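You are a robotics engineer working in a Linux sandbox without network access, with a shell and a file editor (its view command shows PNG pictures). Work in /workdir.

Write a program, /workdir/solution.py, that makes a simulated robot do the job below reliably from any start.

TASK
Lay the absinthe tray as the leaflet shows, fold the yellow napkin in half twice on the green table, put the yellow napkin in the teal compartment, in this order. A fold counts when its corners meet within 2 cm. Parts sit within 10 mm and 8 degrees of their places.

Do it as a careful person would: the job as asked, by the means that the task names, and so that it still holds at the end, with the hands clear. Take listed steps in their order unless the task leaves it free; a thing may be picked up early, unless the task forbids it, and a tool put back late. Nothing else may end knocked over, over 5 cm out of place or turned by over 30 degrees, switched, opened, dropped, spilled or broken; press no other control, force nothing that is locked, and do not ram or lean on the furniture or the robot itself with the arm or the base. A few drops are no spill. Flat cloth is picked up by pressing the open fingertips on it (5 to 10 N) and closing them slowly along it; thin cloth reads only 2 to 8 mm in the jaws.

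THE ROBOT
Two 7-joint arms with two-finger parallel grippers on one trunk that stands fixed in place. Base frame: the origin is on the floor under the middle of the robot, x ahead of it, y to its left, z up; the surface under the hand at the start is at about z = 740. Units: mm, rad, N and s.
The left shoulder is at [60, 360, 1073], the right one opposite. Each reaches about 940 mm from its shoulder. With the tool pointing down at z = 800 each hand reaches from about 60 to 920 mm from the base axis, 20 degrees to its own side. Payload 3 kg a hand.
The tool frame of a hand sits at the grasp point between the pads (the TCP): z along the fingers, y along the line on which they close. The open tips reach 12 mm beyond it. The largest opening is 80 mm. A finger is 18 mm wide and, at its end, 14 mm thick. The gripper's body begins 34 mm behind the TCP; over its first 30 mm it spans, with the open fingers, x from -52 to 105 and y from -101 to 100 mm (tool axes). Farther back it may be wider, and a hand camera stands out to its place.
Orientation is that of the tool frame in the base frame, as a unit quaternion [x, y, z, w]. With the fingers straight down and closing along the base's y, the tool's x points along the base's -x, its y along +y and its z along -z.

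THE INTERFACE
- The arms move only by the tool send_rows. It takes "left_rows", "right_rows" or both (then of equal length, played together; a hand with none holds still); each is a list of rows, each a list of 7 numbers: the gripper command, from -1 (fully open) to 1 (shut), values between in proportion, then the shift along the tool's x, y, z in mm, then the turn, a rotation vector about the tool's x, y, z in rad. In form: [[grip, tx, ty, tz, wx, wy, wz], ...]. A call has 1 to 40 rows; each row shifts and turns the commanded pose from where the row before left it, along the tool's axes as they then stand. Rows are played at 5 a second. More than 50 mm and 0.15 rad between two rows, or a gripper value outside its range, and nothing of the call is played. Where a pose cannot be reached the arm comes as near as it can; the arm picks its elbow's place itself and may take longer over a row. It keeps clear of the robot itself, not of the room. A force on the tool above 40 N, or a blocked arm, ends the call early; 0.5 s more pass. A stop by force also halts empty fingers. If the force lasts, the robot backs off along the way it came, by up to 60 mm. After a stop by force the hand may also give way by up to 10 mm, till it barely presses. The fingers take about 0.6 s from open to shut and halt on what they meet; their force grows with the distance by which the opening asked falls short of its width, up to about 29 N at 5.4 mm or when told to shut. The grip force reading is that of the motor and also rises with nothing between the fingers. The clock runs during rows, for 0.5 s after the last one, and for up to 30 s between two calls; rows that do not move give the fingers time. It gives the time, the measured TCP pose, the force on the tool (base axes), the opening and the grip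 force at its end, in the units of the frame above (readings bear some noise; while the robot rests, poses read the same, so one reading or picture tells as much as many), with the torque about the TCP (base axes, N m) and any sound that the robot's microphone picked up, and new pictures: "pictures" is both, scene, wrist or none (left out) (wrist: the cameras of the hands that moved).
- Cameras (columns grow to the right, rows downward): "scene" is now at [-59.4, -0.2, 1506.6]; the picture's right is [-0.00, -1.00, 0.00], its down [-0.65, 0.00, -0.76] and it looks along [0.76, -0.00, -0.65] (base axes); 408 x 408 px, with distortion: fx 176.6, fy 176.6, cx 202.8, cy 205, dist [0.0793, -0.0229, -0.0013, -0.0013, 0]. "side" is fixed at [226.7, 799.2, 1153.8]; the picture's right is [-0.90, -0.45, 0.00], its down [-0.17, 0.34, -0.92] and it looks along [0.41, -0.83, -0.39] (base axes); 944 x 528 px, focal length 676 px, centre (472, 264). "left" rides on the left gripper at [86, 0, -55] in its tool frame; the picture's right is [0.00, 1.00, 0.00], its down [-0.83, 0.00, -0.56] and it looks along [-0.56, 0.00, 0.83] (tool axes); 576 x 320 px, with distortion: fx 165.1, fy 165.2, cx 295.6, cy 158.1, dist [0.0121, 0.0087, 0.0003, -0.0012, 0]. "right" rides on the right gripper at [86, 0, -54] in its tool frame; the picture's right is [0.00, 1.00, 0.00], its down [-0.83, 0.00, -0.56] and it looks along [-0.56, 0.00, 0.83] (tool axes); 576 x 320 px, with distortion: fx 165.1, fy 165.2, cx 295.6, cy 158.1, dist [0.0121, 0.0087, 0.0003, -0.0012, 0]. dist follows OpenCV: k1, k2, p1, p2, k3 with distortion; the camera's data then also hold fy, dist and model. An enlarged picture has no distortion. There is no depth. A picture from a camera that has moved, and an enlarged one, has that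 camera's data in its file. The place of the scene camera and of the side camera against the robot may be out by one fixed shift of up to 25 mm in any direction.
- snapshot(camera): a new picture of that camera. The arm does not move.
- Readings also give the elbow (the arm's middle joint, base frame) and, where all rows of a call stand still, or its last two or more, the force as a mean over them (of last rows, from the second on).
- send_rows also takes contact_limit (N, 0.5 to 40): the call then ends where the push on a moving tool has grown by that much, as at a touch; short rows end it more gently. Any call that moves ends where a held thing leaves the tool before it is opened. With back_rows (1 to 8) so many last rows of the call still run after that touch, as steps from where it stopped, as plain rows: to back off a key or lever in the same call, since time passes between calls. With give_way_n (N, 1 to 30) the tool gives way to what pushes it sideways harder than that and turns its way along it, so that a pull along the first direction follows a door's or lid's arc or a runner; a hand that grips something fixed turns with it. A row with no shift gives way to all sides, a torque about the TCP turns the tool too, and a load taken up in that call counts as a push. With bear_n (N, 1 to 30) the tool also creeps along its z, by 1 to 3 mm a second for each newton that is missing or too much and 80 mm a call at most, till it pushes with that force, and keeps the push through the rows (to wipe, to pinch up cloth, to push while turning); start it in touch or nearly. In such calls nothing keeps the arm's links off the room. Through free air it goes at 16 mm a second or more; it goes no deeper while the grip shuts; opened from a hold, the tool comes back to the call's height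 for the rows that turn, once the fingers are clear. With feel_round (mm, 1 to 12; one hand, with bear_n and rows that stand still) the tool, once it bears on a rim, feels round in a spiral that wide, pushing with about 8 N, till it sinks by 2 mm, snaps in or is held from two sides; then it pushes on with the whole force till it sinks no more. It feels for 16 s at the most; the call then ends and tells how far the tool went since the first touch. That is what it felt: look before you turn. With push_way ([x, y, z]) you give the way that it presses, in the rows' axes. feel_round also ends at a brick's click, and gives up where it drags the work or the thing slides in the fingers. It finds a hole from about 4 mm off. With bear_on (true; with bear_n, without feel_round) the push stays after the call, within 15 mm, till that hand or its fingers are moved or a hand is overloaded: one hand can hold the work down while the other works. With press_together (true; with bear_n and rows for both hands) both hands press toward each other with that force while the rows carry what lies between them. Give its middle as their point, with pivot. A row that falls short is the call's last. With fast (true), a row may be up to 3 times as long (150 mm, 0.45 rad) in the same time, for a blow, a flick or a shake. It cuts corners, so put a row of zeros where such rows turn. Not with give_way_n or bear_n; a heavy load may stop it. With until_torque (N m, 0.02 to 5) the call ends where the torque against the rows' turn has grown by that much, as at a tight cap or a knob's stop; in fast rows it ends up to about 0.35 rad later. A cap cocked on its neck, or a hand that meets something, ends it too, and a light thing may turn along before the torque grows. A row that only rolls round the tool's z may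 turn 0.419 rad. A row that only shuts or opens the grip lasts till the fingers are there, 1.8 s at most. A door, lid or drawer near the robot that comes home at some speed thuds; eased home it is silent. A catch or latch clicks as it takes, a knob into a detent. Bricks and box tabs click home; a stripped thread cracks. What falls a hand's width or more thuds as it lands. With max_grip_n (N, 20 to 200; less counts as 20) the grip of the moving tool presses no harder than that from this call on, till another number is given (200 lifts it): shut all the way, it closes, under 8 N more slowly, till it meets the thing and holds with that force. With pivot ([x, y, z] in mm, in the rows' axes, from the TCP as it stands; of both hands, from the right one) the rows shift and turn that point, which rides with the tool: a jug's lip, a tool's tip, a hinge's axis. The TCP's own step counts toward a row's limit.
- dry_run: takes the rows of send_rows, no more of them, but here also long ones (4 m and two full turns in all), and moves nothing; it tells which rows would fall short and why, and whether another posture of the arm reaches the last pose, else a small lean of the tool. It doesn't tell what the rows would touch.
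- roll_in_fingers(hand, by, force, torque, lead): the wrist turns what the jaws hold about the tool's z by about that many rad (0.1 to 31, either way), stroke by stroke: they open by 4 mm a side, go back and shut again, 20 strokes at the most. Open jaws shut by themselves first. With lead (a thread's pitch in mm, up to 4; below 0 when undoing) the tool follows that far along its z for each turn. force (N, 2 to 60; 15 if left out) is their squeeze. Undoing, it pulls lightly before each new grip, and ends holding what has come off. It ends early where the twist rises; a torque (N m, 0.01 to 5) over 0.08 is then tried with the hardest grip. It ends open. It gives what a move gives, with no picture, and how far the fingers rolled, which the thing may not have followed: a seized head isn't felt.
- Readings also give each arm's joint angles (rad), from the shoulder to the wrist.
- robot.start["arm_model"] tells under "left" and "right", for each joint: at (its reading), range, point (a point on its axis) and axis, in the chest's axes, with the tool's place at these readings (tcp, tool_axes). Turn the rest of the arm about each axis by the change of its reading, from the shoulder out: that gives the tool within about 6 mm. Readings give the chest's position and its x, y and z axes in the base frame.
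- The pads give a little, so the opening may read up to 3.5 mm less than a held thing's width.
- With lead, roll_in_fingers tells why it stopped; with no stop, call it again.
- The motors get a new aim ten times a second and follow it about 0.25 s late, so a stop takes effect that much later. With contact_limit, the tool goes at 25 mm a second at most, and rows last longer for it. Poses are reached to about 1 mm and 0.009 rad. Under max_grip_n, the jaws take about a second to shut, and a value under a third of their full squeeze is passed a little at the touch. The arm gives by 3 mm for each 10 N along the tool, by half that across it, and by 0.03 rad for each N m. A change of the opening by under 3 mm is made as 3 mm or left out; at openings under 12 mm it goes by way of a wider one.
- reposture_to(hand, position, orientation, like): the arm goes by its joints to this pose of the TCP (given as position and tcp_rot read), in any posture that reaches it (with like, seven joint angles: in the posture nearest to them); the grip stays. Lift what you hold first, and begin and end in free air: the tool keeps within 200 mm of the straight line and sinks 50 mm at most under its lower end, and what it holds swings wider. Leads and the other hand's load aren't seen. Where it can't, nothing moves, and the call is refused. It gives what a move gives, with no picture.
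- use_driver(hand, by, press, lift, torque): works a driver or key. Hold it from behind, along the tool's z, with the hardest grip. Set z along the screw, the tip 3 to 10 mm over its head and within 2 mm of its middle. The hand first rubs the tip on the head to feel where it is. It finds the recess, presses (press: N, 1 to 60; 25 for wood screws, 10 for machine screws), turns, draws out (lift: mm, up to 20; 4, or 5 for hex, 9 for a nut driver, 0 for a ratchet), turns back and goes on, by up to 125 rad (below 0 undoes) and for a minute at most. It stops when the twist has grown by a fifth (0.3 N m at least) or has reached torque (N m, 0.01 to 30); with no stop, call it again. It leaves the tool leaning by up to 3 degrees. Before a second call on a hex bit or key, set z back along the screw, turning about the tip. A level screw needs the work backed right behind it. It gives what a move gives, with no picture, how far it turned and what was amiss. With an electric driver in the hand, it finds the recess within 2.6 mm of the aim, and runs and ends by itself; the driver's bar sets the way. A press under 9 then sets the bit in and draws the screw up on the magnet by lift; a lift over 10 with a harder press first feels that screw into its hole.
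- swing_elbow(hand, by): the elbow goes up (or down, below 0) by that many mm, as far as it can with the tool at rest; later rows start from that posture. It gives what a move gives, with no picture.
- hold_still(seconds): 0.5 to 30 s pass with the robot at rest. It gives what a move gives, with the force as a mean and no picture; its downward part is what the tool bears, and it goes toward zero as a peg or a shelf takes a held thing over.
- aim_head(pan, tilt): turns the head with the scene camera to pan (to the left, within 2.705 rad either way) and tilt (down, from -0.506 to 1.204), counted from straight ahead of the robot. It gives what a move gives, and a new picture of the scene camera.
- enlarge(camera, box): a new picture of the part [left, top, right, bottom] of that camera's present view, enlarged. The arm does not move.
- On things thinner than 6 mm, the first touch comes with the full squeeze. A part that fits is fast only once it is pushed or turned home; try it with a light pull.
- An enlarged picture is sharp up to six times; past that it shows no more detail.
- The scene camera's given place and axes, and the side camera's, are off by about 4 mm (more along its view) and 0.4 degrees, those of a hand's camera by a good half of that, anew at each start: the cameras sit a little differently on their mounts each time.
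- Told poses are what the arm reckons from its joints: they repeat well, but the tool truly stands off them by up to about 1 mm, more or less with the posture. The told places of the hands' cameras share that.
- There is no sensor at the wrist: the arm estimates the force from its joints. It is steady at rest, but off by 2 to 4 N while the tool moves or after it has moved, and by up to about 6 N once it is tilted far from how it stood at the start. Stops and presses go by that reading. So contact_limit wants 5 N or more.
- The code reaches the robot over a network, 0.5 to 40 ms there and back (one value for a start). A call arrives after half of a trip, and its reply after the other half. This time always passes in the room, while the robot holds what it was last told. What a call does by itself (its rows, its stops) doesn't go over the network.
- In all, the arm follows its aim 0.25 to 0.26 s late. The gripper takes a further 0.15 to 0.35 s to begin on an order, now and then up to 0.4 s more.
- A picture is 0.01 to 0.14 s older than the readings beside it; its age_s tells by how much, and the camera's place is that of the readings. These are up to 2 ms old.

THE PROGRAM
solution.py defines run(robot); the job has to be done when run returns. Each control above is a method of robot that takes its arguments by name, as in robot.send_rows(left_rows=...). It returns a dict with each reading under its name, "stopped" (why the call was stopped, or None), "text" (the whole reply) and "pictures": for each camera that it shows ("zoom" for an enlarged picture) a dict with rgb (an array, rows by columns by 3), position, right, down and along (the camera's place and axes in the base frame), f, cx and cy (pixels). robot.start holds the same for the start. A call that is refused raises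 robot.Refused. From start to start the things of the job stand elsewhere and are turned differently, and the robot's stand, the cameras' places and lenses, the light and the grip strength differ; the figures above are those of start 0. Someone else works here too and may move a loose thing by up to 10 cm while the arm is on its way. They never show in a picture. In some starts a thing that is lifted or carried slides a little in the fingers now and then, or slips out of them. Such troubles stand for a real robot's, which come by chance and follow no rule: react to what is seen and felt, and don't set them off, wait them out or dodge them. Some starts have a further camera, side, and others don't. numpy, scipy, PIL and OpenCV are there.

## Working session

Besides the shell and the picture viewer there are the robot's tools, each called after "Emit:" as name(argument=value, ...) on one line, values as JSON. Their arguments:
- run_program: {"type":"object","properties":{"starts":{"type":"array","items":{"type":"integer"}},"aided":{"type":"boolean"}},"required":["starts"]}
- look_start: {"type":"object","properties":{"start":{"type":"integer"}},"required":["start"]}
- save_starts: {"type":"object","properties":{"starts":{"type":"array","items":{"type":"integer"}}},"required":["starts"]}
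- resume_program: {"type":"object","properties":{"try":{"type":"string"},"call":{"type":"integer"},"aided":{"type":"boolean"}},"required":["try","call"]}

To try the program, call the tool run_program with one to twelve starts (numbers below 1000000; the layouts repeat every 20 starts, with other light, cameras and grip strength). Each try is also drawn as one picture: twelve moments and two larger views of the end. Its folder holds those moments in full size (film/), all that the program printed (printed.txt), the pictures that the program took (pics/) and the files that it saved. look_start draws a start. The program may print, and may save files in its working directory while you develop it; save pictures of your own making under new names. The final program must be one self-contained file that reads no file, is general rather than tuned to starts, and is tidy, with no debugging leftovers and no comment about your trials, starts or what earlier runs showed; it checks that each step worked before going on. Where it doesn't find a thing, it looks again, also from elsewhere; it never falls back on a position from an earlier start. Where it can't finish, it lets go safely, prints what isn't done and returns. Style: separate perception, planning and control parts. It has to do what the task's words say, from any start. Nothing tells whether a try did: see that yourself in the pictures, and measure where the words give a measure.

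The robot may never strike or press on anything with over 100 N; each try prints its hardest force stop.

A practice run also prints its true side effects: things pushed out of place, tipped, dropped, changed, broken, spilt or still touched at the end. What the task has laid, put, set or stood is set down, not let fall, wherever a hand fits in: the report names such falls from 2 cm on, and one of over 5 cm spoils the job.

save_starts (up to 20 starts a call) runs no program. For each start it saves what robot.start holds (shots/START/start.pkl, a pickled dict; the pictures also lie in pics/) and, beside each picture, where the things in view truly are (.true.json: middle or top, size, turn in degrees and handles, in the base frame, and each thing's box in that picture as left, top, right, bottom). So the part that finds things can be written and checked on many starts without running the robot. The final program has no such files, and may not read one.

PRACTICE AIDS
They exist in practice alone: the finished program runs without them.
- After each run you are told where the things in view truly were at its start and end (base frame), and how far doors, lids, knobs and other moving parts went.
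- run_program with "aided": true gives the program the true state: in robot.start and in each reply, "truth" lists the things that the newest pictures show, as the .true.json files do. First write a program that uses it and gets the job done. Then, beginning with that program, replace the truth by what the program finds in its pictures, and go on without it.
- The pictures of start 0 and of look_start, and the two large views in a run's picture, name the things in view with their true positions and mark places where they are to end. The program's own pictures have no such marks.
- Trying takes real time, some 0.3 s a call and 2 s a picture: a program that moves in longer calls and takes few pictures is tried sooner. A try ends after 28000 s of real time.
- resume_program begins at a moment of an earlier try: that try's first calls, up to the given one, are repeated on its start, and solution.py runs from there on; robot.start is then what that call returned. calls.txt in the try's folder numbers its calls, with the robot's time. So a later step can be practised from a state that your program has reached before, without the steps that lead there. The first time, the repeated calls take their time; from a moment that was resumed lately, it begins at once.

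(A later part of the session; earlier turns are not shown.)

```bash
cd /workdir; cat src/0_head.py src/1_geometry.py
```

```text
"""Lay the absinthe tray, fold the napkin twice and put it in the teal compartment.

Units are mm and rad. A pose is [x, y, z, yaw, pitch, roll] of a tool in the base frame, with
all angles zero for fingers down and the camera toward the robot. A frame is [x, y, z, yaw] of
an upright thing, taken at the middle of its foot.
"""
import itertools
import math
from collections import namedtuple

import cv2
import numpy as np
from scipy import ndimage, optimize
from scipy.spatial.transform import Rotation

# ======================================================================== the things

HANDS = ('left', 'right')
SIDE = {'left': 1, 'right': -1}
OTHER = {'left': 'right', 'right': 'left'}
UP = np.array([0.0, 0.0, 1.0])
DEG = math.pi / 180

TABLE = 740.0
NAPKIN_SIDE = 300.0
PARTS = ('carafe', 'saucer', 'glass', 'spoon', 'cube')  # in the leaflet's order
HEIGHT = {'carafe': 108, 'saucer': 18, 'glass': 127, 'spoon': 4, 'cube': 16, 'rest': 18}
SYMMETRY = {'carafe': 24, 'saucer': 24, 'glass': 24, 'spoon': 1, 'cube': 4}

# In the tray's frame y points to the end with the rings; in the spoon's, x points to its tip.
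SMALL_RING = (61.4, 103.8, 6.0)
LARGE_RING = (-39.5, 103.8, 6.0)
COMPARTMENT = (0.0, -66.0, 6.0)
BLADE_MIDDLE = 25.3
PLACES = {'carafe': SMALL_RING, 'saucer': LARGE_RING, 'glass': (*LARGE_RING[:2], 11),
          'spoon': (LARGE_RING[0] - BLADE_MIDDLE, LARGE_RING[1], 138), 'cube': (*LARGE_RING[:2], 140)}
SUPPORT = {'carafe': 'tray', 'saucer': 'tray', 'glass': 'saucer', 'spoon': 'glass', 'cube': 'spoon'}

# Upright prisms that enclose each thing: x, y, half length, half width, rounding, top.
SOLIDS = {
    'table': [(350, 0, 350, 2000, 0, 0)],
    'carafe': [(0, 0, 0, 0, 27, 80), (0, 0, 0, 0, 17, 108)],
    'saucer': [(0, 0, 0, 0, 55, 18)],
    'glass': [(0, 0, 0, 0, 37, 127)],
    'spoon': [(-42, 0, 33, 5, 1, 4), (33, 0, 27, 4, 16, 4)],
    'cube': [(0, 0, 8, 8, 0, 16)],
    'rest': [(0, 0, 120, 25, 0, 18)],
    'tray': [(0, 0, 107, 172, 0, 6), (104.5, 0, 3, 172, 0, 22), (-104.5, 0, 3, 172, 0, 22),
             (0, 169.5, 107, 3, 0, 22), (0, -169.5, 107, 3, 0, 22), (0, 38, 107, 4, 0, 22)],
    'leaflet': [(100 + s / 2, 0, 100 - s / 2, 212, 0, 1.75 * (s + 25)) for s in range(0, 150, 25)],
}


class Trouble(Exception):
    """A step went wrong in a way that another look and another try may mend."""


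class Unfinished(Exception):
    """A step could not be done."""


# ======================================================================== geometry

def unit(vector):
    return np.asarray(vector, float) / np.linalg.norm(vector)


def heading(angle):
    return np.array([math.cos(angle), math.sin(angle), 0.0])


def bearing(vector):
    return math.atan2(vector[1], vector[0])


def wrap(angle, period=2 * math.pi):
    return (angle + period / 2) % period - period / 2


def distance(a, b):
    """Distance as seen from above."""
    return math.hypot(a[0] - b[0], a[1] - b[1])


def pose_at(point, yaw=0.0, pitch=0.0, roll=0.0):
    return np.array([*point[:3], yaw, pitch, roll], float)


def shifted(pose, by):
    moved = np.array(pose, float)
    moved[..., :3] += by
    return moved


def placed(frame, local):
    """Points, frames or poses given in a thing's frame, in the base frame."""
    local = np.asarray(local, float)
    cos, sin = math.cos(frame[3]), math.sin(frame[3])
    world = local.copy()
    world[..., 0] = cos * local[..., 0] - sin * local[..., 1]
    world[..., 1] = sin * local[..., 0] + cos * local[..., 1]
    world[..., :4] += np.asarray(frame)[:min(4, local.shape[-1])]
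    return world


def seen_from(frame, world):
    """The inverse of placed."""
    local = np.array(world, float)
    local[..., :3] -= frame[:3]
    return placed((0, 0, 0, -frame[3]), local)


def tool_axes(poses):
    """Rotation matrices of poses. Pitch leans the hand to its camera, roll to its +y side."""
    angles = np.asarray(poses)[..., 3:6]
    turns = Rotation.from_euler('ZYX', angles.reshape(-1, 3) * [1, -1, 1] + [0, math.pi, 0])
    return turns.as_matrix().reshape(angles.shape[:-1] + (3, 3))


def shoulder(hand):
    return np.array([60.0, 360.0 * SIDE[hand], 1073.0])


def wrist_twist(hand, poses):
    """How far the last joint stands from the middle of its range."""
    arm = poses[..., :3] - shoulder(hand)
    return poses[..., 3] - np.arctan2(arm[..., 1], arm[..., 0]) + SIDE[hand] * math.pi / 4


def wound(hand, poses):
    """The same poses, with whole turns added so that the yaw lies in the wrist's range."""
    poses = np.array(poses, float)
    twist = wrist_twist(hand, poses)
    poses[..., 3] += wrap(twist) - twist
    return poses


def divided(poses, counts):
    """The points of a broken line after its first, with each leg cut into so many steps."""
    return np.concatenate([np.linspace(a, b, n + 1)[1:]
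                           for a, b, n in zip(poses, poses[1:], counts)])


def step_counts(poses, step, turn):
    legs = np.diff(poses, axis=0)
    need = np.maximum(np.linalg.norm(legs[:, :3], axis=1) / step,
                      np.abs(legs[:, 3:6]).sum(axis=1) / turn)
    return np.maximum(1, np.ceil(need)).astype(int)


def ring(radius, z, count):
    angles = np.linspace(0, 2 * math.pi, count, endpoint=False)
    return np.stack([radius * np.cos(angles), radius * np.sin(angles), np.full(count, z)], axis=1)


def lattice(*ranges):
    return np.array(list(itertools.product(*ranges)), float)
```

```bash
cd /workdir; cat src/2_perception.py
```

```text
# ======================================================================== perception

Layer = namedtuple('Layer', 'z lines colour weight', defaults=(None, 1))
Match = namedtuple('Match', 'fit frame')

# Tints are log(red / green), log(blue / green) and log(green), counted from those of the table.
COLOURS = {
    'green': ((0, 0, -0.1), (0.2, 0.2, 1.2)),
    'yellow': ((0.47, -0.95, 0.3), (0.3, 0.55, 1.3)),
    'white': ((0.28, 0.17, 0.9), (0.2, 0.2, 0.7)),
    'paper': ((0.28, 0.13, 0.6), (0.2, 0.2, 0.7)),
    'wood': ((0.56, -0.19, 0.2), (0.22, 0.22, 0.9)),
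    'teal': ((-0.42, 0.33, 0), (0.3, 0.25, 1)),
    'steel': ((0.25, 0.15, 0.4), (0.3, 0.22, 2.5)),
}


def circle(radius, x=0, y=0):
    return (ring(radius, 0, 36)[[*range(36), 0], :2] + [x, y]).tolist()


def mirrored(half):
    """A closed outline from its half at positive y, given with x falling."""
    return [*half, *[(x, -y) for x, y in reversed(half)], half[0]]


def box(length, width, x=0, y=0):
    return np.add(mirrored([(length, width), (-length, width)]), [x, y]).tolist()


SPOON_OUTLINE = mirrored([(75.5, 0), (60, 10.8), (18, 19.6), (13, 19.6), (7, 17.6), (-10.5, 6),
                          (-11, 4.1), (-71, 5.9), (-75.5, 2.5)])
RINGS = [circle(58.2, *LARGE_RING[:2]), circle(30.5, *SMALL_RING[:2])]

# What a camera above sees of each thing: level lines, counterclockwise round their colour.
MODELS = {
    'table': [Layer(0, [[(-8.7, 400), (-8.7, -400)]], 'green')],
    'leaflet': [Layer(1, [[(0, 210), (0, -210)]], 'paper'),
                Layer(9, [[(10, 210), (0, 210)], [(0, -210), (10, -210)]], 'paper', 0.5)],
    'tray': [Layer(6, [box(99, 98, *COMPARTMENT[:2])], 'teal', 0.5), Layer(6, RINGS, None, 2),
             Layer(21, [box(106, 171)])],
    'rest': [Layer(6, [box(120, 25)], 'wood')],
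    'saucer': [Layer(15, [circle(50)], 'white'), Layer(18.5, [circle(53.8)])],
    'carafe': [Layer(107.5, [circle(11.6)], 'wood'), Layer(50, [circle(27)], None, 0.5),
               Layer(1, [circle(26.5)], None, 0.5)],
    'spoon': [Layer(2, [SPOON_OUTLINE], 'steel')],
    'cube': [Layer(16, [box(8, 8)], 'white'), Layer(16, [box(8, 8)]), Layer(0, [box(8, 8)])],
    'glass': [Layer(127.3, [circle(36.4)], None, 2), Layer(102, [circle(33.4)]),
              Layer(47, [circle(19.8)]), Layer(3, [circle(32.3)])],
}
HULLS = {'leaflet': [(x, y, 1.75 * x) for x in (0, 150) for y in (-212, 212)],
         'saucer': ring(52, 15, 24)}
CELL = {'table': 3, 'leaflet': 5, 'tray': 6, 'rest': 5, 'saucer': 3, 'spoon': 3}  # else 2 mm
GOOD_FIT = {'table': 0.4, 'leaflet': 0.5, 'tray': 0.55, 'rest': 0.45, 'saucer': 0.5, 'carafe': 0.3,
            'spoon': 0.34, 'cube': 0.36, 'glass': 0.22}
PAD_CORNER = (8.1, 50.0, -4.9)  # of an open finger, where it is nearest to the camera
FINGER_OUTLINES = [[(-1, 13), (15, 13), (15, -8), (-1, -8)], [(7, -5), (17, -5), (34, -36), (14, -36)]]
PAD_EDGES = [(-13, -7.4), (0, 0), (0, -1.5), (10, -7.3)]  # as seen from 100 mm


class Patch:
    """A level grid of square cells; its rows run along x and its columns along y."""

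    def __init__(self, centre, reach, cell):
        self.half = np.ceil(np.broadcast_to(reach, 2) / cell).astype(int)
        self.origin, self.cell = np.asarray(centre)[:3] - [*self.half * cell, 0], cell
        self.size = tuple((2 * self.half[::-1] + 1).tolist())

    def points(self, rows, columns):
        return self.origin + self.cell * np.stack([rows, columns, 0 * rows], axis=-1)


class View:
    """A picture without distortion, and the camera that took it."""

    def __init__(self, picture, place, axes):
        self.place, self.axes = np.asarray(place, float), axes
        f, cx, cy = picture['f'], picture['cx'] - 0.5, picture['cy'] - 0.5
        self.lens = np.array([[f, 0, cx], [0, f, cy], [0, 0, 1]])
        red, green, blue = np.log(picture['rgb'].astype('f4') + 6).transpose(2, 0, 1)
        self.tints = np.dstack([red - green, blue - green, green])
        self.clear = np.ones(green.shape, 'f4')

    def pixels(self, points):
        seen = (points - self.place) @ self.axes.T @ self.lens.T
        return seen[..., :2] / np.maximum(seen[..., 2:], 1)

    def rays(self, pixels):
        pixels = np.concatenate([pixels, np.ones_like(pixels[..., :1])], axis=-1)
        return pixels @ np.linalg.inv(self.lens).T @ self.axes

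    def box(self, point, span):
        """The part of the picture, in its own proportions, that shows a span round a point."""
        size = np.array(self.clear.shape[::-1])
        depth = (point - self.place) @ self.axes[2]
        half = size / 2 * np.clip(span * self.lens[0, 0] / depth / size[1], 1 / 6, 1)
        middle = np.clip(self.pixels(point), half, size - half)
        return [*middle - half, *middle + half]

    def hide(self, points):
        """Leaves out what lies behind the hull of the points."""
        hull = cv2.convexHull(np.clip(self.pixels(points), -1e4, 1e4).astype('i4'))
        cv2.fillConvexPoly(self.clear, hull, 0)

    def cross_out(self, name, frame):
        """Leaves out a thing that has been found, lest its edges pass for another's."""
        if name in HULLS:
            self.hide(placed(frame, HULLS[name]))
        for layer in MODELS[name]:
            for line in layer.lines:
                pixels = self.pixels(placed(frame, [(x, y, layer.z) for x, y in line]))
                cv2.polylines(self.clear, [np.clip(pixels, -1e4, 1e4).astype('i4')], False, 0, 5)

    def table_tint(self):
        red, blue, _ = self.tints.transpose(2, 0, 1)
        return self.tints[(red < -0.08) & (red > -0.45) & (blue < -0.15) & (blue > -0.6)]

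    def plan(self, image, patch):
        """An image of this view laid onto a patch, and where the view covers it."""
        cells = np.column_stack([(0, patch.cell, 0), (patch.cell, 0, 0), patch.origin - self.place])
        mapping = self.lens @ self.axes @ cells
        flags = cv2.INTER_LINEAR | cv2.WARP_INVERSE_MAP
        return (cv2.warpPerspective(image, mapping, patch.size, None, flags, cv2.BORDER_REPLICATE),
                cv2.warpPerspective(self.clear, mapping, patch.size, None, flags))

    def likeness(self, colour, tints=None):
        middle, spread = np.float32(COLOURS[colour])
        apart = ((self.tints if tints is None else tints) - middle) / spread
        return np.clip(2 - 1.5 * np.sqrt(np.einsum('ijk,ijk->ij', apart, apart)), 0, 1)

    def evidence(self, patch, colour):
        """Per cell: the doubled direction of any edge there, however faint, and the colour."""
        distance = abs(self.place[2] - patch.origin[2])
        fine = int(np.clip(round(patch.cell * self.lens[0, 0] / distance / 1.3), 1, 4))
        middle = patch.points(*patch.half)
        finer = Patch(middle, (patch.half * fine + fine // 2 - 0.01) * patch.cell / fine,
                      patch.cell / fine)
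        tints, clear = self.plan(cv2.GaussianBlur(self.tints, (0, 0), 0.7), finer)
        dx, dy = (cv2.Sobel(tints, -1, *order, scale=1 / 8) for order in ((0, 1), (1, 0)))
        xx, yy, xy = (np.einsum('ijk,ijk->ij', a, b) for a, b in ((dx, dx), (dy, dy), (dx, dy)))
        layers = np.dstack([xx - yy, 2 * xy, xx + yy, clear])
        layers = cv2.GaussianBlur(cv2.resize(layers, patch.size, interpolation=cv2.INTER_AREA),
                                  (0, 0), 0.7)
        clear = (layers[..., 3:] > 0.95).astype('f4')
        if not clear.any():
            return 0, clear
        edges = layers[..., :2] / (layers[..., 2:3] + 4 * np.median(layers[..., 2:3][clear > 0]))
        shade = (cv2.resize(self.likeness(colour, tints), patch.size, interpolation=cv2.INTER_AREA)
                 if colour else 0 * clear)
        return np.dstack([edges, shade]) * clear, clear


def extent(layer):
    return np.linalg.norm(np.concatenate(layer.lines), axis=1).max()


def templates(layer, yaws, cell, half):
    """For each yaw, the evidence that a layer should leave, as weights per cell."""
    pieces = []
    for line in layer.lines:
        corners = np.array(line) @ [1, 1j] / cell
        counts = np.ceil(2 * np.abs(np.diff(corners))).astype(int)
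        pieces.append(np.append(corners[0], divided(corners, counts)))
    middles = np.concatenate([(piece[1:] + piece[:-1]) / 2 for piece in pieces])
    steps = np.concatenate([np.diff(piece) for piece in pieces])
    shares = layer.weight * np.abs(steps) / np.abs(steps).sum()
    for turn in np.exp(1j * yaws):
        points, outward = middles * turn + half * (1 + 1j), -1j * turn * steps / np.abs(steps)
        marks = [(0, points, (outward ** 2).real), (1, points, (outward ** 2).imag)]
        if layer.colour:
            marks += [(2, points - side * outward * max(1, 2 / cell), side) for side in (1, -1)]
        weights = np.zeros((2 * half + 1, 2 * half + 1, 3), 'f4')
        for kind, at, value in marks:
            np.add.at(weights, (np.rint(at.real).astype(int), np.rint(at.imag).astype(int), kind),
                      value * shares)
        yield weights


def search(model, views, frame, reach, turns, cell):
    """Where near a frame, and in which of the turns from it, a model fits the views best."""
    yaws, reach = frame[3] + np.asarray(turns, float), np.ceil(np.broadcast_to(reach, 2) / cell)
    fits = np.zeros((len(yaws), *(2 * reach + 1).astype(int)), 'f4')
    for layer in model:
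        half = int((extent(layer) + 2) / cell) + 3
        patch = Patch(frame[:3] + UP * layer.z, (reach + half - 0.01) * cell, cell)
        found, cover = map(sum, zip(*(view.evidence(patch, layer.colour) for view in views)))
        found = np.zeros(3, 'f4') + found / np.maximum(cover, 1)
        for fit, weights in zip(fits, templates(layer, yaws, cell, half)):
            fit += cv2.matchTemplate(found, weights, cv2.TM_CCORR)
    fits /= sum(layer.weight * (2 if layer.colour else 1) for layer in model)
    peak = np.array(np.unravel_index(fits.argmax(), fits.shape))
    low = np.maximum(peak - 3, 0)
    near = fits[tuple(slice(a, b + 4) for a, b in zip(low, peak))]
    turn, *cells = low + ndimage.center_of_mass(np.maximum(near - fits.max() * 0.9, 1e-9))
    return Match(float(fits.max()), np.array([*frame[:2] + (cells - reach) * cell, frame[2],
                                              np.interp(turn, range(len(yaws)), yaws)]))


def locate(name, views, frame, reach, swing):
    """The best match for a thing within a reach and a turn of a frame, coarse and then fine."""
    model, cell = MODELS[name], CELL.get(name, 2)
    swing = min(swing, math.pi / SYMMETRY.get(name, 1)) * (SYMMETRY.get(name) != 24)
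    for cell in (cell, cell / 4):
        step = 1.2 * cell / max(map(extent, model))
        count = math.ceil(swing / step)
        match = search(model, views, frame, reach, step * np.arange(-count, count + 1), cell)
        frame, reach, swing = match.frame, np.minimum(reach, 2 * cell), min(swing, step)
    return match


def napkin_outline(views, centre, reach, cell=0.5):
    """The points round the largest yellow area near a centre and at its height."""
    patch = Patch(centre, reach, cell)
    plans = [view.plan(view.likeness('yellow'), patch) for view in views]
    vote = sum((yellow - 0.5) * clear for yellow, clear in plans)
    mask = (cv2.GaussianBlur(vote, (0, 0), 1) > 0.01).astype('u1')
    contours = cv2.findContours(mask, cv2.RETR_EXTERNAL, cv2.CHAIN_APPROX_NONE)[0]
    if not any(cv2.contourArea(contour) * cell ** 2 > 1500 for contour in contours):
        return None
    columns, rows = max(contours, key=cv2.contourArea)[:, 0].T
    return patch.points(rows, columns)


def area(outline):
    return cv2.contourArea(outline[:, :2].astype('f4'))


def farthest(outline, way):
    """The tip of an outline in a direction."""
    along = outline @ heading(way)
    middle = outline[along > along.max() - 2].mean(axis=0)
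    return middle + heading(way) * (along.max() - middle @ heading(way))


def corners_of(outline, way=0.0):
    """Near left, near right, far right and far left, looking along a way."""
    return np.array([farthest(outline, way + turn * DEG) for turn in (135, -135, -45, 45)])


def tips(outline):
    """The points at which an outline turns sharply round its area."""
    points = outline[:, 0] + 1j * outline[:, 1]
    turn = np.angle((np.roll(points, -7) - points) * (points - np.roll(points, 7)).conj())
    return outline[(turn > 0.6) & (turn == ndimage.maximum_filter1d(turn, 7, mode='wrap'))]


class Camera:
    """The head's camera."""

    def __init__(self, robot, name):
        self.robot, self.name = robot, name
        self.whole, self.tint = robot.start['pictures'][name], np.zeros(3, 'f4')

    def shoot(self, box):
        return self.robot.enlarge(camera=self.name, box=list(map(float, box)))['pictures']['zoom']

    def view(self, picture):
        view = View(picture, picture['position'],
                    np.array([picture['right'], picture['down'], picture['along']]))
        view.tints -= self.tint
        return view

    def look(self, point, span):
        return self.view(self.shoot(self.view(self.whole).box(point, span)))

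    def balance(self, views):
        """Counts all tints from that of the table in these views."""
        self.tint = np.median(np.concatenate([view.table_tint() for view in views]), axis=0)


class HandCamera(Camera):
    """A hand's camera. Its mount is a little off, so it is measured against the fingers."""

    def __init__(self, robot, arms, hand):
        super().__init__(robot, hand)
        told, pose = super().view(self.whole), arms.pose(hand)
        self.arms, self.axes = arms, told.axes @ tool_axes(pose)
        self.place = (told.place - pose[:3]) @ tool_axes(pose)

    def calibrate(self, pictures):
        """Takes pictures in which the open fingers stand before changing ground."""
        views = [View(picture, 100 * UP, np.array([[0, 1, 0], [1, 0, 0], -UP]))
                 for picture in pictures]
        self.balance(views)
        ends = []
        for side in (1, -1):
            model = [Layer(0, [np.multiply(PAD_EDGES, (1, side))])]
            corner = search(model, views, np.array([44, 60 * side, 0, 0]), 9, [0], 0.4).frame
            ends.append(np.array([corner[1], corner[0], 100]))
        middle = (ends[0] + ends[1]) * PAD_CORNER[1] / (ends[0][0] - ends[1][0])
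        self.place = np.multiply(PAD_CORNER, (1, 0, 1)) - middle @ self.axes

    def stance(self):
        return self.arms.pose(self.name), self.arms.opening(self.name)

    def view(self, picture, stance=None):
        """The view in a pose and with an opening, less the hand itself and the horizon."""
        pose, opening = stance or self.stance()
        axes = tool_axes(pose)
        view = View(picture, pose[:3] + axes @ self.place, self.axes @ axes.T)
        view.tints -= self.tint
        for side, outline in itertools.product((1, -1), FINGER_OUTLINES):
            corners = [(x, (opening / 2 + y) * side, z) for x in (-12, 12) for y, z in outline]
            view.hide(pose[:3] + corners @ axes.T)
        view.hide(pose[:3] + lattice((-900, 16), (-900, 900), (-35,)) @ axes.T)
        grid = np.dstack(np.meshgrid(*map(np.arange, view.clear.shape[::-1]))).astype('f4')
        view.clear *= view.rays(grid)[..., 2] < -0.1
        return view


class Eyes:
    """Keeps the scene, a dict of frames by name, and measures the napkin."""

    def __init__(self, robot, arms):
        self.cameras = {hand: HandCamera(robot, arms, hand) for hand in HANDS}
        self.head = Camera(robot, 'scene')
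        self.scene, self.napkin, self.shots = {}, None, {hand: [] for hand in HANDS}

    def glance(self, near):
        """Takes each hand's picture of the table under it, and one of what lies nearer."""
        for hand, camera in self.cameras.items():
            column = camera.whole['cx']
            for top in (2, 102) if near else (102,):
                picture = camera.shoot((column - 180, top, column + 180, top + 200))
                self.shots[hand].append((picture, camera.stance()))

    def take_stock(self, laid):
        """Finds all but the laid parts in the glances taken; returns the names that it missed."""
        views, missed = [], []
        for hand, camera in self.cameras.items():
            shots, self.shots[hand] = self.shots[hand], []
            if not self.scene:
                camera.calibrate([picture for picture, _ in shots[1:]])
            views += [camera.view(*shot) for shot in shots]
        outline = napkin_outline(views, np.array([600, 0, TABLE + 1]), (450, 650), 2)
        if outline is None:
            missed.append('napkin')
        else:
            self.napkin = corners_of(outline)
        for name in MODELS:
            if name not in laid and not self.recognise(name, views):
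                missed.append(name)
                continue
            for view in views:
                view.cross_out(name, self.scene[name])
        return missed

    def recognise(self, name, views):
        """Looks for a thing where it was last, and then everywhere."""
        if name in self.scene and self.confirm(name, views, self.scene[name], 12):
            return True
        front = self.scene.get('table', [370])[0]
        if name == 'table':
            searches = [((front, 0, TABLE), (220, 0), 0)]
        else:
            searches = [((front + 350, 0, TABLE), (350, 700), 0.25 if name == 'leaflet' else 4)]
        if name == 'spoon' and 'rest' in self.scene:
            searches.append((self.scene['rest'][:3] + UP * HEIGHT['rest'], 60, 4))
        match = max((locate(name, views, np.append(middle, 0), reach, swing)
                     for middle, reach, swing in searches), key=lambda match: match.fit)
        if name in PARTS and match.frame[2] == TABLE:
            match = locate(name, views, shifted(match.frame, UP * self.footing(match.frame)), 8, 0.1)
        if match.fit > 0.7 * GOOD_FIT[name]:
            self.scene[name] = match.frame
        return match.fit > 0.7 * GOOD_FIT[name]

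    def footing(self, frame):
        """How far the tray's floor raises a part that lies in that place."""
        _, _, length, width, _, floor = SOLIDS['tray'][0]
        x, y, _ = seen_from(self.scene.get('tray', np.zeros(4)), frame[:3])
        return floor * (abs(x) < length and abs(y) < width)

    def look_at(self, hand, name, span):
        return self.cameras[hand].look(self.scene[name][:3] + UP * HEIGHT[name], span)

    def confirm(self, name, views, frame, reach, swing=0.2):
        """Notes where a thing is, if it is seen within reach of a frame."""
        match = locate(name, views, frame, reach, swing * (name != 'table'))
        if match.fit > GOOD_FIT[name]:
            self.scene[name] = match.frame
        return match.fit > GOOD_FIT[name]

    def has_moved(self, hand, name):
        """Whether a thing fits a hand's view clearly better elsewhere than where it was."""
        views, frame = [self.cameras[hand].look(self.scene[name][:3], 1000)], self.scene[name]
        here, best = locate(name, views, frame, 6, 0.04), locate(name, views, frame, 110, 0.3)
        return best.fit > max(here.fit + 0.12, 0.6 * GOOD_FIT[name])

    def outline(self, hand, point, span):
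        outline = napkin_outline([self.cameras[hand].look(point, span)], point, 0.65 * span)
        if outline is None:
            raise Trouble('the napkin is not in sight')
        return outline

    def flat_napkin(self, hand):
        """The corners of the whole napkin."""
        outline = self.outline(hand, self.napkin.mean(axis=0), 440)
        if not 0.9 < area(outline) / NAPKIN_SIDE ** 2 < 1.1:
            raise Trouble('the napkin is not seen lying flat')
        self.napkin = corners_of(outline)
        return self.napkin

    def napkin_sides(self):
        """The same corners, each seen by the hand that stands over its side."""
        corners = self.napkin.copy()
        for hand, side in zip(HANDS, ([0, 3], [1, 2])):
            corners[side] = corners_of(self.outline(hand, corners[side].mean(axis=0), 280))[side]
        if np.abs(corners - self.napkin).max() > 12:
            raise Trouble('the napkin has moved')
        return corners

    def strip(self, hand, way):
        """The frame mid on the open edges of the once folded napkin, with x to the crease."""
        corners = corners_of(self.outline(hand, self.napkin.mean(axis=0), 300), way)
        left, right = corners[:2]
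        frame = np.append((left + right) / 2, bearing(left - right) - math.pi / 2)
        local = seen_from(frame, corners)
        if np.abs(local[2:, 0] - NAPKIN_SIDE / 2).max() > 16 or local[0, 1] > NAPKIN_SIDE / 2 + 10:
            raise Unfinished('the corners of the first fold do not meet')
        return frame

    def loose_tips(self, point):
        """The napkin's visible tips at the corner nearest to the robot, as the head sees them."""
        view = self.head.look(point, 150)
        if not self.head.tint.any():
            self.head.balance([view])
            view.tints -= self.head.tint
        outline = napkin_outline([view], point, 110)
        if outline is None:
            return np.array([point])
        nearest = farthest(outline, math.pi)
        return np.array([nearest, *(tip for tip in tips(outline) if distance(tip, nearest) < 40)])

    def folded_napkin(self, hand):
        """The loose corners and the closed one; the latter from the sides, as it may be bent."""
        outline = self.outline(hand, self.napkin.mean(axis=0), 330)
        if not 0.2 < area(outline) / NAPKIN_SIDE ** 2 < 0.3:
            raise Unfinished('the napkin does not lie folded twice')
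        loose = farthest(outline, math.pi)
        frame = np.append(loose, bearing(outline.mean(axis=0) - loose))
        local = seen_from(frame, outline)
        cuts = [local[np.abs(local[:, 0] - x) < 3, 1] for x in (130, 145, 160)]
        left, right = np.mean([(cut.max(), cut.min()) for cut in cuts], axis=0)
        return loose, placed(frame, (145 + (left - right) / 2, (left + right) / 2, 0))

    def overhang(self, hand, point):
        """The tip of the loose corners; the table's edge is measured anew beside it."""
        views = [self.cameras[hand].look(point, 170)]
        self.scene['table'] = locate('table', views, self.scene['table'], (6, 0), 0).frame
        outline = napkin_outline(views, point, 100)
        if outline is None:
            raise Trouble('the napkin is not in sight')
        return farthest(outline, math.pi)

    def napkin_in_tray(self, hand):
        frame = placed(self.scene['tray'], (*COMPARTMENT, 0))
        outline = seen_from(frame, self.outline(hand, frame[:3] + UP * 4, 330))
        return np.abs(outline).max() < 108 and 0.18 < area(outline) / NAPKIN_SIDE ** 2 < 0.3
```

```bash
cd /workdir; cat src/3_planning.py src/3b_cloth_planning.py
```

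```text
# ======================================================================== planning

Grip = namedtuple('Grip', 'opening release narrowest widest')
Transfer = namedtuple('Transfer', 'cost name hand grasp release spin spot')

GRIPS = {
    'carafe': Grip(60, 56, 20, 34),
    'saucer': Grip(30, 20, 1.5, 12),
    'glass': Grip(80, 80, 60, 76),
    'spoon': Grip(30, 24, 5, 15),
    'cube': Grip(36, 26, 11, 21),
}
SPOON_GRIP, SPOON_TAPER = 9.1, 0.055
IMPOSSIBLE = 1000.0

HAND_BODY = np.concatenate([
    lattice((-28, 0, 28), np.linspace(-102, 102, 13), (-34,)),
    lattice((-30, 30), np.linspace(-102, 102, 9), (-70, -115)),
    lattice((0,), (-102, 106), (-70, -120)),
    lattice((74, 109), (-14, 14), (-48, -80)),
    lattice((55,), (0,), (-75,)),
    lattice((-37, 37), (-88,), (-150,)),
    ring(46, -145, 8), ring(50, -180, 8)])
WRIST_RADIUS = 70
UPPER_ARM, FOREARM = 326.6, 392.8


def finger_points(opening):
    half = opening / 2
    side = np.concatenate([lattice((-9, 9), (half, half + 14), (12,)),
                           lattice((-9, 9), (half + 15,), (-6,)),
                           lattice((-10, 10), (half + 26,), (-28,))])
    return np.concatenate([side, side * [1, -1, 1]])


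def outline_points(name):
    """Points round the foot of a part's prisms, in its own frame."""
    return np.concatenate([
        (lattice((-length, 0, length), (-width, width), (0,))[:, None]
         + ring(rounding, 0, 12) + [x, y, 0]).reshape(-1, 3).round(1)
        for x, y, length, width, rounding, _ in SOLIDS[name]])


def load_points(name, held):
    """The same points in the frame of a tool that has the given pose in the part's frame."""
    return (outline_points(name) - held[:3]) @ tool_axes(held)


def wrist_centres(hand, poses):
    along = tool_axes(poses)[..., 2]
    hub = poses[..., :3] - 207 * along
    inward = shoulder(hand) - hub
    inward -= along * np.sum(inward * along, axis=-1, keepdims=True)
    return hub + 88 * inward / np.linalg.norm(inward, axis=-1, keepdims=True)


def penalty(room, least, ample):
    """Nothing with ample room, growing as the room shrinks, prohibitive below the least."""
    return 4 * (np.maximum(0, ample - room) / (ample - least)) ** 2 + IMPOSSIBLE * (room < least)


def strain(hand, poses):
    """The cost of poses near the limits of the arm, taken with its elbow up."""
    arm = wrist_centres(hand, poses) - shoulder(hand)
    stretch = np.linalg.norm(arm, axis=-1)
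    twist = np.abs(wrist_twist(hand, poses))
    cosine = (FOREARM ** 2 + stretch ** 2 - UPPER_ARM ** 2) / (2 * FOREARM * stretch)
    forearm_dip = np.arccos(np.minimum(cosine, 1)) - np.arcsin(arm[..., 2] / stretch) + 12 * DEG
    along = tool_axes(poses)[..., 2]
    outward = np.sum(along[..., :2] * arm[..., :2], axis=-1) / np.hypot(arm[..., 0], arm[..., 1])
    bend = np.arctan2(-along[..., 2], outward) - forearm_dip
    return (penalty(719 - stretch, 4, 30) + penalty(stretch, 218, 280) + penalty(bend, -0.45, 0.05)
            + penalty(164 * DEG - twist, 8 * DEG, 40 * DEG) + 0.1 * twist)


def within_reach(hand, pose):
    """The pose, leaned toward the shoulder no more than the arm needs."""
    away = bearing(pose[:3] - shoulder(hand)) - pose[3]
    for lean in np.arange(0, 36, 4) * DEG:
        leaned = wound(hand, pose + lean * np.array([0, 0, 0, 0, math.cos(away), -math.sin(away)]))
        if np.linalg.norm(wrist_centres(hand, leaned) - shoulder(hand)) < 705:
            break
    return leaned


def pinch_pose(point, depth, yaw=0.0, pitch=0.0, roll=0.0):
    """The pose whose pads hold the point so far beyond the TCP."""
    pose = pose_at(point, yaw, pitch, roll)
    return shifted(pose, -depth * tool_axes(pose)[:, 2])


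def grasps(name, on_rest, to_table):
    """The ways to hold a part: pose to take it, pose to let it go (in its frame), and cost."""
    if name == 'saucer':
        # Held by its sloping wall it hangs askew, so the hand leans out to level it.
        for side, pitch, roll in itertools.product((1, -1), (0, -12, 12), (36, 29, 22)):
            take = pinch_pose((0, 48 * side, 10), 12, 0, pitch * DEG, 22 * DEG * side)
            sin, cos, askew = math.sin(roll * DEG), math.cos(roll * DEG), (51 - roll) * DEG
            height = 52.9 * cos - 28.2 * sin + 37 * math.sin(askew) + 9 * math.cos(askew)
            leave = pose_at((take[0], 54 * side, height), 0, pitch * DEG, roll * DEG * side)
            yield take, leave, abs(pitch) / 4 + (36 - roll) / 4
        return
    point, depth, tip_gap = {'carafe': ((0, 0, 92), 0, 0), 'glass': ((0, 0, 118), 0, 0),
                             'spoon': ((-40, 0, 2), 7.5, 1), 'cube': ((0, 0, 10), 5, 3)}[name]
    for yaw in (math.pi, 0) if name == 'spoon' else (0,):
        for pitch in np.array([0, 10, -10, 20, -20, 28, -28]) * DEG:
            deep = pinch_pose(point, depth, yaw, pitch)
            lowest = tip_gap + 12 * math.cos(pitch) + 9 * abs(math.sin(pitch))
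            shallow = shifted(deep, UP * max(0, lowest - deep[2]))
            take, leave = deep if on_rest else shallow, shallow if to_table or not on_rest else deep
            yield take, leave, (pitch / (14 * DEG)) ** 2 + (name == 'spoon' and yaw == 0)


def spins(count):
    return np.arange(count) * 2 * math.pi / count


def spun(frame, spin):
    return np.asarray(frame) + [0, 0, 0, spin]


class Linkage:
    """The joints of one arm, which follows a path with the least motion of them."""

    TWISTING = np.array([0, 0, 1, 0, 0.6, 0, 0])
    CAUTION = np.array([2.5, 1, 2.5, 0.2, 2.5, 1, 1])

    def __init__(self, hand, start):
        model, chest = start['arm_model'][hand], np.array(start['chest position'])
        self.hand, self.rest = hand, np.array(model['at'])
        self.points, self.tcp = model['point'] + chest, model['tcp'] + chest
        self.axes = np.array([unit(axis) for axis in model['axis']])
        self.tool, (self.low, self.high) = np.array(model['tool_axes']).T, np.array(model['range']).T

    def forward(self, angles):
        """The tool's place and axes, and the Jacobian (in metres)."""
        turn, shift, points, axes = np.eye(3), np.zeros(3), [], []
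        joints = Rotation.from_rotvec(self.axes * (angles - self.rest)[:, None]).as_matrix()
        for point, axis, joint in zip(self.points, self.axes, joints):
            points.append(turn @ point + shift)
            axes.append(turn @ axis)
            shift, turn = shift + turn @ (point - joint @ point), turn @ joint
        tcp = turn @ self.tcp + shift
        return tcp, turn @ self.tool, np.hstack([np.cross(axes, tcp - points) / 1000, axes]).T

    def stepped(self, angles, place, axes):
        """The angles one step nearer to a pose, and the way they can change under a still tool."""
        here, turned, jacobian = self.forward(angles)
        error = np.append((place - here) / 1000, cv2.Rodrigues(axes @ turned.T)[0])
        left, gains, right = np.linalg.svd(jacobian)
        step = error @ left * gains / (gains ** 2 + 1e-4) @ right[:6]
        return angles + step / max(1, np.abs(step).max() / 0.3), right[6]

    def unwinding(self, angles, place, axes):
        """The postures on the way to the least twisted one for a pose."""
        postures = []
        for _ in range(120):
            before, (angles, free) = angles, self.stepped(angles, place, axes)
            push = np.exp(4 * (angles - self.high)) - np.exp(4 * (self.low - angles))
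            angles = angles - free * np.clip(0.4 * free @ (angles * self.TWISTING + 2 * push),
                                             -0.06, 0.06)
            postures.append(angles)
            if np.abs(angles - before).max() < 0.006:
                break
        return postures

    def natural(self, pose):
        way, side = bearing(pose[:3] - shoulder(self.hand)), SIDE[self.hand]
        guess = np.array([-side * way, 0.3, 0, 2.0, 0, 0.8, side * (pose[3] - way)])
        return self.unwinding(guess, pose[:3], tool_axes(pose))[-1]

    def rehearsal(self, angles, path):
        """The cost of coming near the ends of the joints along a path."""
        path = np.array(path)
        path, leeway = divided(path, step_counts(path, 30, 0.1)), math.inf
        for pose, axes in zip(path, tool_axes(path)):
            for _ in range(2):
                angles, _ = self.stepped(angles, pose[:3], axes)
            room = np.minimum(angles - self.low, self.high - angles) / self.CAUTION
            leeway = min(leeway, room.min())
        return penalty(max(leeway, 0.04), 0.04, 0.3) + 40 * (leeway < 0.04)


class Planner:
    """Chooses grasps and routes among the things of the scene, a dict of frames by name."""

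    def __init__(self, scene, linkages):
        self.scene, self.linkages = scene, linkages

    def goal(self, name):
        """Where a part belongs on the tray, drawn halfway to the part that bears it."""
        scene = self.scene
        goal = placed(scene['tray'], (*PLACES[name], 0))
        if SUPPORT[name] != 'tray':
            seat = placed(scene[SUPPORT[name]], (BLADE_MIDDLE * (name == 'cube'), 0, 0))
            goal[:2] += (seat - placed(scene['tray'], PLACES['saucer']))[:2] / 2
        return goal

    def misfit(self, name):
        """How far a part is from its goal, as a share of what is let pass."""
        frame, goal = self.scene[name], self.goal(name)
        turn = wrap(frame[3] - goal[3], 2 * math.pi / SYMMETRY[name]) * (SYMMETRY[name] < 24)
        return max(np.linalg.norm(frame[:3] - goal[:3]) / 5, abs(turn) / (5 * DEG))

    def prisms(self, points, skip):
        """For each prism near the points: their distances beside it and over its top."""
        low, high = points[..., :2].reshape(-1, 2).min(0), points[..., :2].reshape(-1, 2).max(0)
        for name, frame in self.scene.items():
            outside = np.linalg.norm(np.clip(frame[:2], low, high) - frame[:2])
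            if name in skip or (outside > 400 and name != 'table'):
                continue
            local = seen_from(frame, points)
            for x, y, length, width, rounding, top in SOLIDS[name]:
                dx, dy = np.abs(local[..., 0] - x) - length, np.abs(local[..., 1] - y) - width
                beside = (np.hypot(np.maximum(dx, 0), np.maximum(dy, 0))
                          + np.minimum(np.maximum(dx, dy), 0) - rounding)
                yield beside, local[..., 2] - top

    def gaps(self, points, skip=()):
        """For each prism near the points: their distances from it."""
        for beside, over in self.prisms(points, skip):
            yield (np.hypot(np.maximum(beside, 0), np.maximum(over, 0))
                   + np.minimum(np.maximum(beside, over), 0))

    @staticmethod
    def hand_points(hand, poses, tool_points):
        """The wrist, then the given points of the tool, at each of the poses."""
        points = poses[:, None, :3] + np.einsum('kij,nj->kni', tool_axes(poses), tool_points)
        return np.concatenate([wrist_centres(hand, poses)[:, None], points], axis=1)

    def crowding(self, hand, poses, opening, skip=()):
        """The cost of poses that bring the hand close to things."""
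        points = self.hand_points(hand, poses, np.concatenate([HAND_BODY, finger_points(opening)]))
        cost, body = np.zeros(len(poses)), len(HAND_BODY) + 1
        for gap in self.gaps(points, skip):
            gap[:, 0] -= WRIST_RADIUS
            cost += penalty(gap[:, :body].min(axis=1), 3, 28)
            cost += penalty(gap[:, body:].min(axis=1), -1, 7)
        return cost

    def best_spins(self, hand, frame, local, turns, opening, skip):
        """Costs and turns about a thing's axis for a pose in its frame: a few good, unlike ones."""
        poses = wound(hand, [placed(spun(frame, turn), local) for turn in turns])
        cost = np.maximum(strain(hand, poses), strain(hand, shifted(poses, UP * 60)))
        if cost.min() < IMPOSSIBLE:
            cost += self.crowding(hand, poses, opening, skip)
        chosen = []
        while cost.min() < IMPOSSIBLE and len(chosen) < 3:
            chosen.append((cost.min(), turns[cost.argmin()]))
            cost[np.abs(wrap(turns - chosen[-1][1])) < 40 * DEG] = IMPOSSIBLE
        return chosen

    def viewpoint(self, hand, point, yaw, height):
        """A pose from which the hand's camera looks at a point, if it can from straight above."""
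        changes = lattice(spins(4), np.array([0, 17, 34]) * DEG, np.array([0, -15, 15]) * DEG)
        poses = np.array([pose_at(point, *change + (yaw, -19 * DEG, 0)) for change in changes])
        sight = (86 - height * math.sin(19 * DEG), 0, height * math.cos(19 * DEG) - 55)
        poses = wound(hand, shifted(poses, -tool_axes(poses) @ sight))
        cost = strain(hand, poses) + self.crowding(hand, poses, 80)
        return poses[np.argmin(cost + 2 * (changes[:, 0] > 0) + 6 * np.abs(changes[:, 1:]).sum(1))]

    def release_pose(self, move, held):
        target = self.goal(move.name) if move.spot is None else move.spot
        return wound(move.hand, placed(spun(target, move.spin), held))

    @staticmethod
    def slid(move, opening):
        """The hold at this opening: the spoon's handle tapers, so it tells how far that slid."""
        change = (opening - SPOON_GRIP) * (move.name == 'spoon')
        return shifted(move.release, (-change / SPOON_TAPER * (abs(change) > 0.5), 0, 0))

    def carrying_cost(self, move):
        linkage = self.linkages[move.hand]
        start = shifted(wound(move.hand, placed(self.scene[move.name], move.grasp)), UP * 50)
        end = self.release_pose(move, move.release)
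        path = self.route(move.hand, start, shifted(end, UP * 35), linkage.natural(start), 30,
                          load_points(move.name, move.release), (move.name,))
        return linkage.rehearsal(linkage.natural(start), [*path, end, shifted(end, UP * 90)])

    def transfer(self, name, spot=None, bound=IMPOSSIBLE):
        """The best way for one hand to bring a part to its goal, or to a spot on the table."""
        frame, grip, turns = self.scene[name], GRIPS[name], spins(SYMMETRY[name])
        target = self.goal(name) if spot is None else spot
        on_rest = name == 'spoon' and frame[2] > TABLE + 10
        ways, options, best = grasps(name, on_rest, spot is not None), [], None
        for hand, (take, leave, cost) in itertools.product(HANDS, ways):
            takes = self.best_spins(hand, frame, take, turns, grip.opening,
                                    (name, 'rest') if on_rest else (name,))
            leaves = takes and self.best_spins(hand, target, leave, turns, grip.release, (name,))
            options += [Transfer(cost + taking + leaving, name, hand, placed((0, 0, 0, turn), take),
                                 leave, spin, spot)
                        for (taking, turn), (leaving, spin) in itertools.product(takes, leaves)]
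        for option in sorted(options, key=lambda option: option.cost)[:12]:
            if option.cost < bound - 0.5:
                option = option._replace(cost=option.cost + self.carrying_cost(option))
                if option.cost < bound:
                    best, bound = option, option.cost
        return best

    def free_spots(self, name, napkin):
        """Clear spots that both arms reach, the most promising first."""
        front, frame, goal = self.scene['table'][0], self.scene[name], self.goal(name)
        size = np.linalg.norm(outline_points(name), axis=1).max()
        spots = lattice(np.arange(front + size + 35, 760, 30), np.arange(-300, 301, 30), (TABLE,))
        cost = sum(np.linalg.norm(spots[:, :2] - end[:2], axis=1) for end in (frame, goal)) / 150
        for hand in HANDS:
            cost += penalty(830 - np.linalg.norm(spots[:, :2] - shoulder(hand)[:2], axis=1), 0, 90)
        for beside, over in self.prisms(spots, (name, 'table')):
            cost += penalty(beside - size, 8, 40 if over[0] > -30 else 110)
        inside = np.array([cv2.pointPolygonTest(napkin[:, :2].astype('f4'), tuple(spot[:2]), True)
                           for spot in spots])
        cost += 1.5 * (inside > 0) + 4 * (np.abs(inside) < size + 12)
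        spots[:, 2] += inside > 0
        return [spots[i] for i in np.argsort(cost)[:4] if cost[i] < IMPOSSIBLE]

    def next_transfer(self, name, napkin):
        """Straight to the goal if one hand does that with ease, else to where the other takes over."""
        best = self.transfer(name)
        if best and best.cost < 12:
            return best
        bound = best.cost - 6 if best else IMPOSSIBLE
        turns = spins(8) if name == 'spoon' else [self.scene['tray'][3]]
        for point, turn in itertools.product(self.free_spots(name, napkin), turns):
            spot = np.array([*point, turn])
            first = self.transfer(name, spot, bound)
            second = first and Planner({**self.scene, name: spot}, self.linkages).transfer(
                name, bound=bound - first.cost)
            if second:
                best, bound = first, first.cost + second.cost
        if best is None:
            raise Trouble(f'no way to bring the {name} to its place')
        return best

    def route(self, hand, start, goal, angles, opening, load=(), skip=()):
        """Poses from start to goal that keep the hand and its load (tool points) off all things."""
        tool = np.concatenate([HAND_BODY, finger_points(opening), np.reshape(load, (-1, 3))])
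        middle, best = (start + goal) / 2, (math.inf, None)
        detours = [np.zeros(3), *ring(90, 0, 6), *ring(190, 0, 8)]
        for detour, share in itertools.product(detours, (0.5, 0.1, 0.9)):
            via = shifted(middle, detour)
            via[3:] = start[3:] + share * (goal[3:] - start[3:])
            corners = np.array([start, via, goal])
            path = np.vstack([start, divided(corners, step_counts(corners, 30, 0.14))])
            rise = np.zeros(len(path))
            for beside, over in self.prisms(self.hand_points(hand, path, tool), skip):
                beside[:, 0] -= WRIST_RADIUS
                over[:, 0] -= WRIST_RADIUS
                rise = np.maximum(rise, np.where(beside < 24, 16 - over, 0).max(axis=1))
            height = path[:, 2] + ndimage.maximum_filter1d(rise, 3)
            path[:, 2] = np.minimum(np.maximum.accumulate(height),
                                    np.maximum.accumulate(height[::-1])[::-1])
            climb = path[:, 2].max() - max(start[2], goal[2])
            effort = strain(hand, path).max() - strain(hand, np.array([start, goal])).max()
            cost = len(path) * 0.3 + climb / (12 if len(load) else 40) + max(0, effort)
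            if cost < best[0]:
                path = np.vstack([path, goal])
                winding = self.linkages[hand].rehearsal(angles, [start, *path])
                best = min(best, (cost + winding, path), key=lambda option: option[0])
                if climb < 15 and effort + winding < 1:
                    break
        return best[1]


FIRST_BIAS = {'left': 4, 'right': 2}
SECOND_BIAS = [-3, -3]


def pair_paths(frames, holds):
    """Both hands ride as one body: the paths of poses in its frame along a list of frames."""
    paths = {}
    for hand, hold in holds.items():
        path = np.array([placed(frame, hold) for frame in frames])
        path[:, 3] += wound(hand, path[0])[3] - path[0, 3]
        paths[hand] = list(path)
    return paths


class ClothPlanner:
    """Where the hands go for each fold, and for taking the folded napkin to the tray.

    A fold is made by pinching the crease at both ends, lifting it till both halves hang, and
    laying them down again. The two creases lie at 45 degrees to the table's front edge, so
    that the loose corners end up pointing to that edge, where they can be taken together.
    """

    FIRST_WAY, SECOND_WAY = -45 * DEG, 45 * DEG
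    FIRST_LAYING = [(-180, 0, 172, 0), (-180, 0, 150, 0), (-120, 0, 97, 0), (0, 0, 6, 0)]
    TRAY_LAYING = [(-185, 0, 230), (-185, 0, 190), (-140, 0, 150), (-50, 0, 60), (0, 0, 8)]
    HANGING = np.array([(x * width, y, z) for z, width in ((60, 70), (100, 108), (150, 60), (205, 0))
                        for x in (-1, 0, 1) for y in (-20, 20)], float)

    def __init__(self, planner):
        self.planner, self.scene = planner, planner.scene

    def hand_cost(self, paths, opening):
        return sum((strain(hand, np.array(path))
                    + self.planner.crowding(hand, np.array(path), opening, ('table',))).max()
                   for hand, path in paths.items())

    def cloth_cost(self, points, skip=('table',)):
        return sum(8 * (max(0, 35 - gap.min()) / 35) ** 2 for gap in self.planner.gaps(points, skip))

    @staticmethod
    def side_pinches(corners):
        """The frame of the first crease, and the hands on its ends."""
        near_left, near_right, far_right, far_left = corners
        way = bearing(far_left - near_left + far_right - near_right)
        frame = np.array([*corners.mean(axis=0)[:2], TABLE + 13, way])
        holds = {}
        for hand, middle in zip(HANDS, ((near_left + far_left) / 2, (near_right + far_right) / 2)):
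            x, y, _ = seen_from(frame, middle)
            holds[hand] = pose_at((x - FIRST_BIAS[hand], y - 20 * SIDE[hand], 0), -SIDE[hand] * math.pi / 2)
        return frame, holds

    def room_making(self, corners):
        """How far to the left the flat napkin has to slide for both hands to fit over its sides."""
        frame, holds = self.side_pinches(corners)
        slides = np.arange(-150, 151, 30)
        costs = [self.hand_cost(pair_paths([placed(frame, (0, slide, 0, 0))], holds), 60)
                 + self.cloth_cost(corners + [0, slide, 2]) * (slide != 0)
                 + 2 * (slide != 0) + abs(slide) / 100 for slide in slides]
        if min(costs) >= IMPOSSIBLE:
            raise Unfinished('there is no room to take the napkin')
        return slides[np.argmin(costs)]

    @staticmethod
    def crease_pinches(strip):
        """The hands across a strip, whose frame lies mid on its open edges, x to the crease."""
        return {'left': wound('left', placed(strip, (3, SECOND_BIAS[0], 0, 0, 15 * DEG, 0))),
                'right': wound('right', placed(strip, (128, SECOND_BIAS[1], 0, math.pi, 15 * DEG, 0)))}

    @staticmethod
    def swerving(swerve):
        """The second laying. Its sideways start evens out the sag at the strip's open edges."""
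        return [(-210, -swerve, 185, 0), (-210, -swerve, 140, 0), (-200, -swerve, 130, 0),
                (-150, -swerve / 2, 92, 0), (-105, 0, 55, 0), (-45, 0, 8, 0), (0, 0, 8, 0)]

    def lane(self, x, z, way, laying, holds, postures, cost_of):
        """The frame in which a laying keeps best off the things on either side."""
        nearest, options = self.scene['table'][0] + x, []
        for end in lattice(nearest + np.arange(0, 121, 40), range(-200, 201, 20), (z,), (way,)):
            detour = abs(end[1] + 25) / 100 + (end[0] - nearest) / 80 + max(0, 540 - end[0]) / 40
            options.append((cost_of(end) + detour, end))
        bound, best = IMPOSSIBLE, None
        for cost, end in sorted(options, key=lambda option: option[0]):
            if cost < bound:
                paths = pair_paths(placed(end, laying), holds)
                cost += self.hand_cost(paths, 30) + sum(
                    self.planner.linkages[hand].rehearsal(angles, [pose, *paths[hand]])
                    for hand, (pose, angles) in postures.items())
                if cost < bound:
                    bound, best = cost, end
        if best is None:
            raise Unfinished('there is no room to fold the napkin')
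        return best

    def first_lane(self, holds, postures):
        def cost_of(end):
            strip = placed(end, (-130, 0, 2, 0))
            pinches = {hand: [pose] for hand, pose in self.crease_pinches(strip).items()}
            return (self.hand_cost(pinches, 60)
                    + self.cloth_cost(placed(end, lattice(range(-200, 26, 25), (-155, 155), (-8,)))))
        return self.lane(204, TABLE + 13, self.FIRST_WAY, self.FIRST_LAYING, holds, postures, cost_of)

    def second_lane(self, holds, postures):
        def cost_of(end):
            closed = placed(end, (0, -80, 0))
            pushes = [pose_at(closed - [x, 0, 0]) for x in (0, 90)]
            clamp = pose_at((self.scene['table'][0], closed[1], TABLE + 15), math.pi / 2, 0, 0.4)
            return (self.hand_cost({'right': [*pushes, clamp]}, 44)
                    + self.cloth_cost(placed(end, lattice(range(-225, 1, 25), (-115, 85), (-10,)))))
        laying = self.swerving(30)[:1] + self.swerving(65)
        return self.lane(198, TABLE + 15.5, self.SECOND_WAY, laying, holds, postures, cost_of)

    def edge_clamp(self, tip, lean):
        """Paths that bring one finger under the corners that overhang the table, and shut on them."""
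        front, wide = self.scene['table'][0], 80
        overhang, deep = front - tip[0], min(28, wide * math.sin(lean) - 9)
        out = max(8, overhang + 2 - deep * math.tan(lean))

        def lower_tip(before, z, opening):
            pose = pinch_pose((front - before, tip[1], TABLE + z), 12, math.pi / 2, 0, lean)
            return np.append(shifted(pose, -tool_axes(pose)[:, 1] * max(opening, 4) / 2), opening)

        under = lower_tip(max(out, overhang + 10), -deep, wide)
        above = shifted(under, (30, 0, 160))
        above[5] /= 2
        closing = [lower_tip(out, -deep, wide), lower_tip(max(6, out - 8), -0.35 * deep, wide),
                   lower_tip(8, 1, wide - 10), lower_tip(6, 6, 16), lower_tip(6, 6, 0)]
        return [above, shifted(under, UP * 50), under], closing

    @staticmethod
    def peeling(clamp):
        """From the clamp up and over the table, till the napkin hangs."""
        return [shifted([*clamp[:5], clamp[5] * lean], by) for by, lean in (
            ((3, 0, 30), 1), ((40, 0, 110), 0.55), ((110, 0, 200), 0.15), ((150, 0, 250), 0))]

    def tray_laying(self):
        """The right hand's path along the best diagonal of the compartment."""
        tray, linkage, options = self.scene['tray'], self.planner.linkages['right'], []
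        for way in tray[3] + spins(4) + math.pi / 4:
            end = np.array([*placed(tray, COMPARTMENT) + 52 * heading(way) + UP * 14, way])
            path = np.array([within_reach('right', placed(end, (*point, -math.pi / 2, 0, 0)))
                             for point in self.TRAY_LAYING])
            path[:, 3] = np.unwrap(path[:, 3])
            dense = divided(path, step_counts(path, 30, 1))
            cloth = self.planner.hand_points('right', path[:2] * [1, 1, 1, 1, 0, 0], self.HANGING)
            lying = placed(end, lattice((-52,), (-106, 106), (20, 60)))
            cost = (self.hand_cost({'right': [path[0], *dense, shifted(path[-1], UP * 60)]}, 50)
                    + 3 * self.cloth_cost(np.vstack([*cloth[:, 1:], lying]), ('table', 'tray'))
                    + linkage.rehearsal(linkage.natural(path[0]), path)
                    + 5 * np.abs(path[:, 4:]).max())
            options.append((cost, list(path)))
        cost, path = min(options, key=lambda option: option[0])
        if cost >= IMPOSSIBLE:
            raise Trouble('no way to lay the napkin in the compartment')
        return path
```

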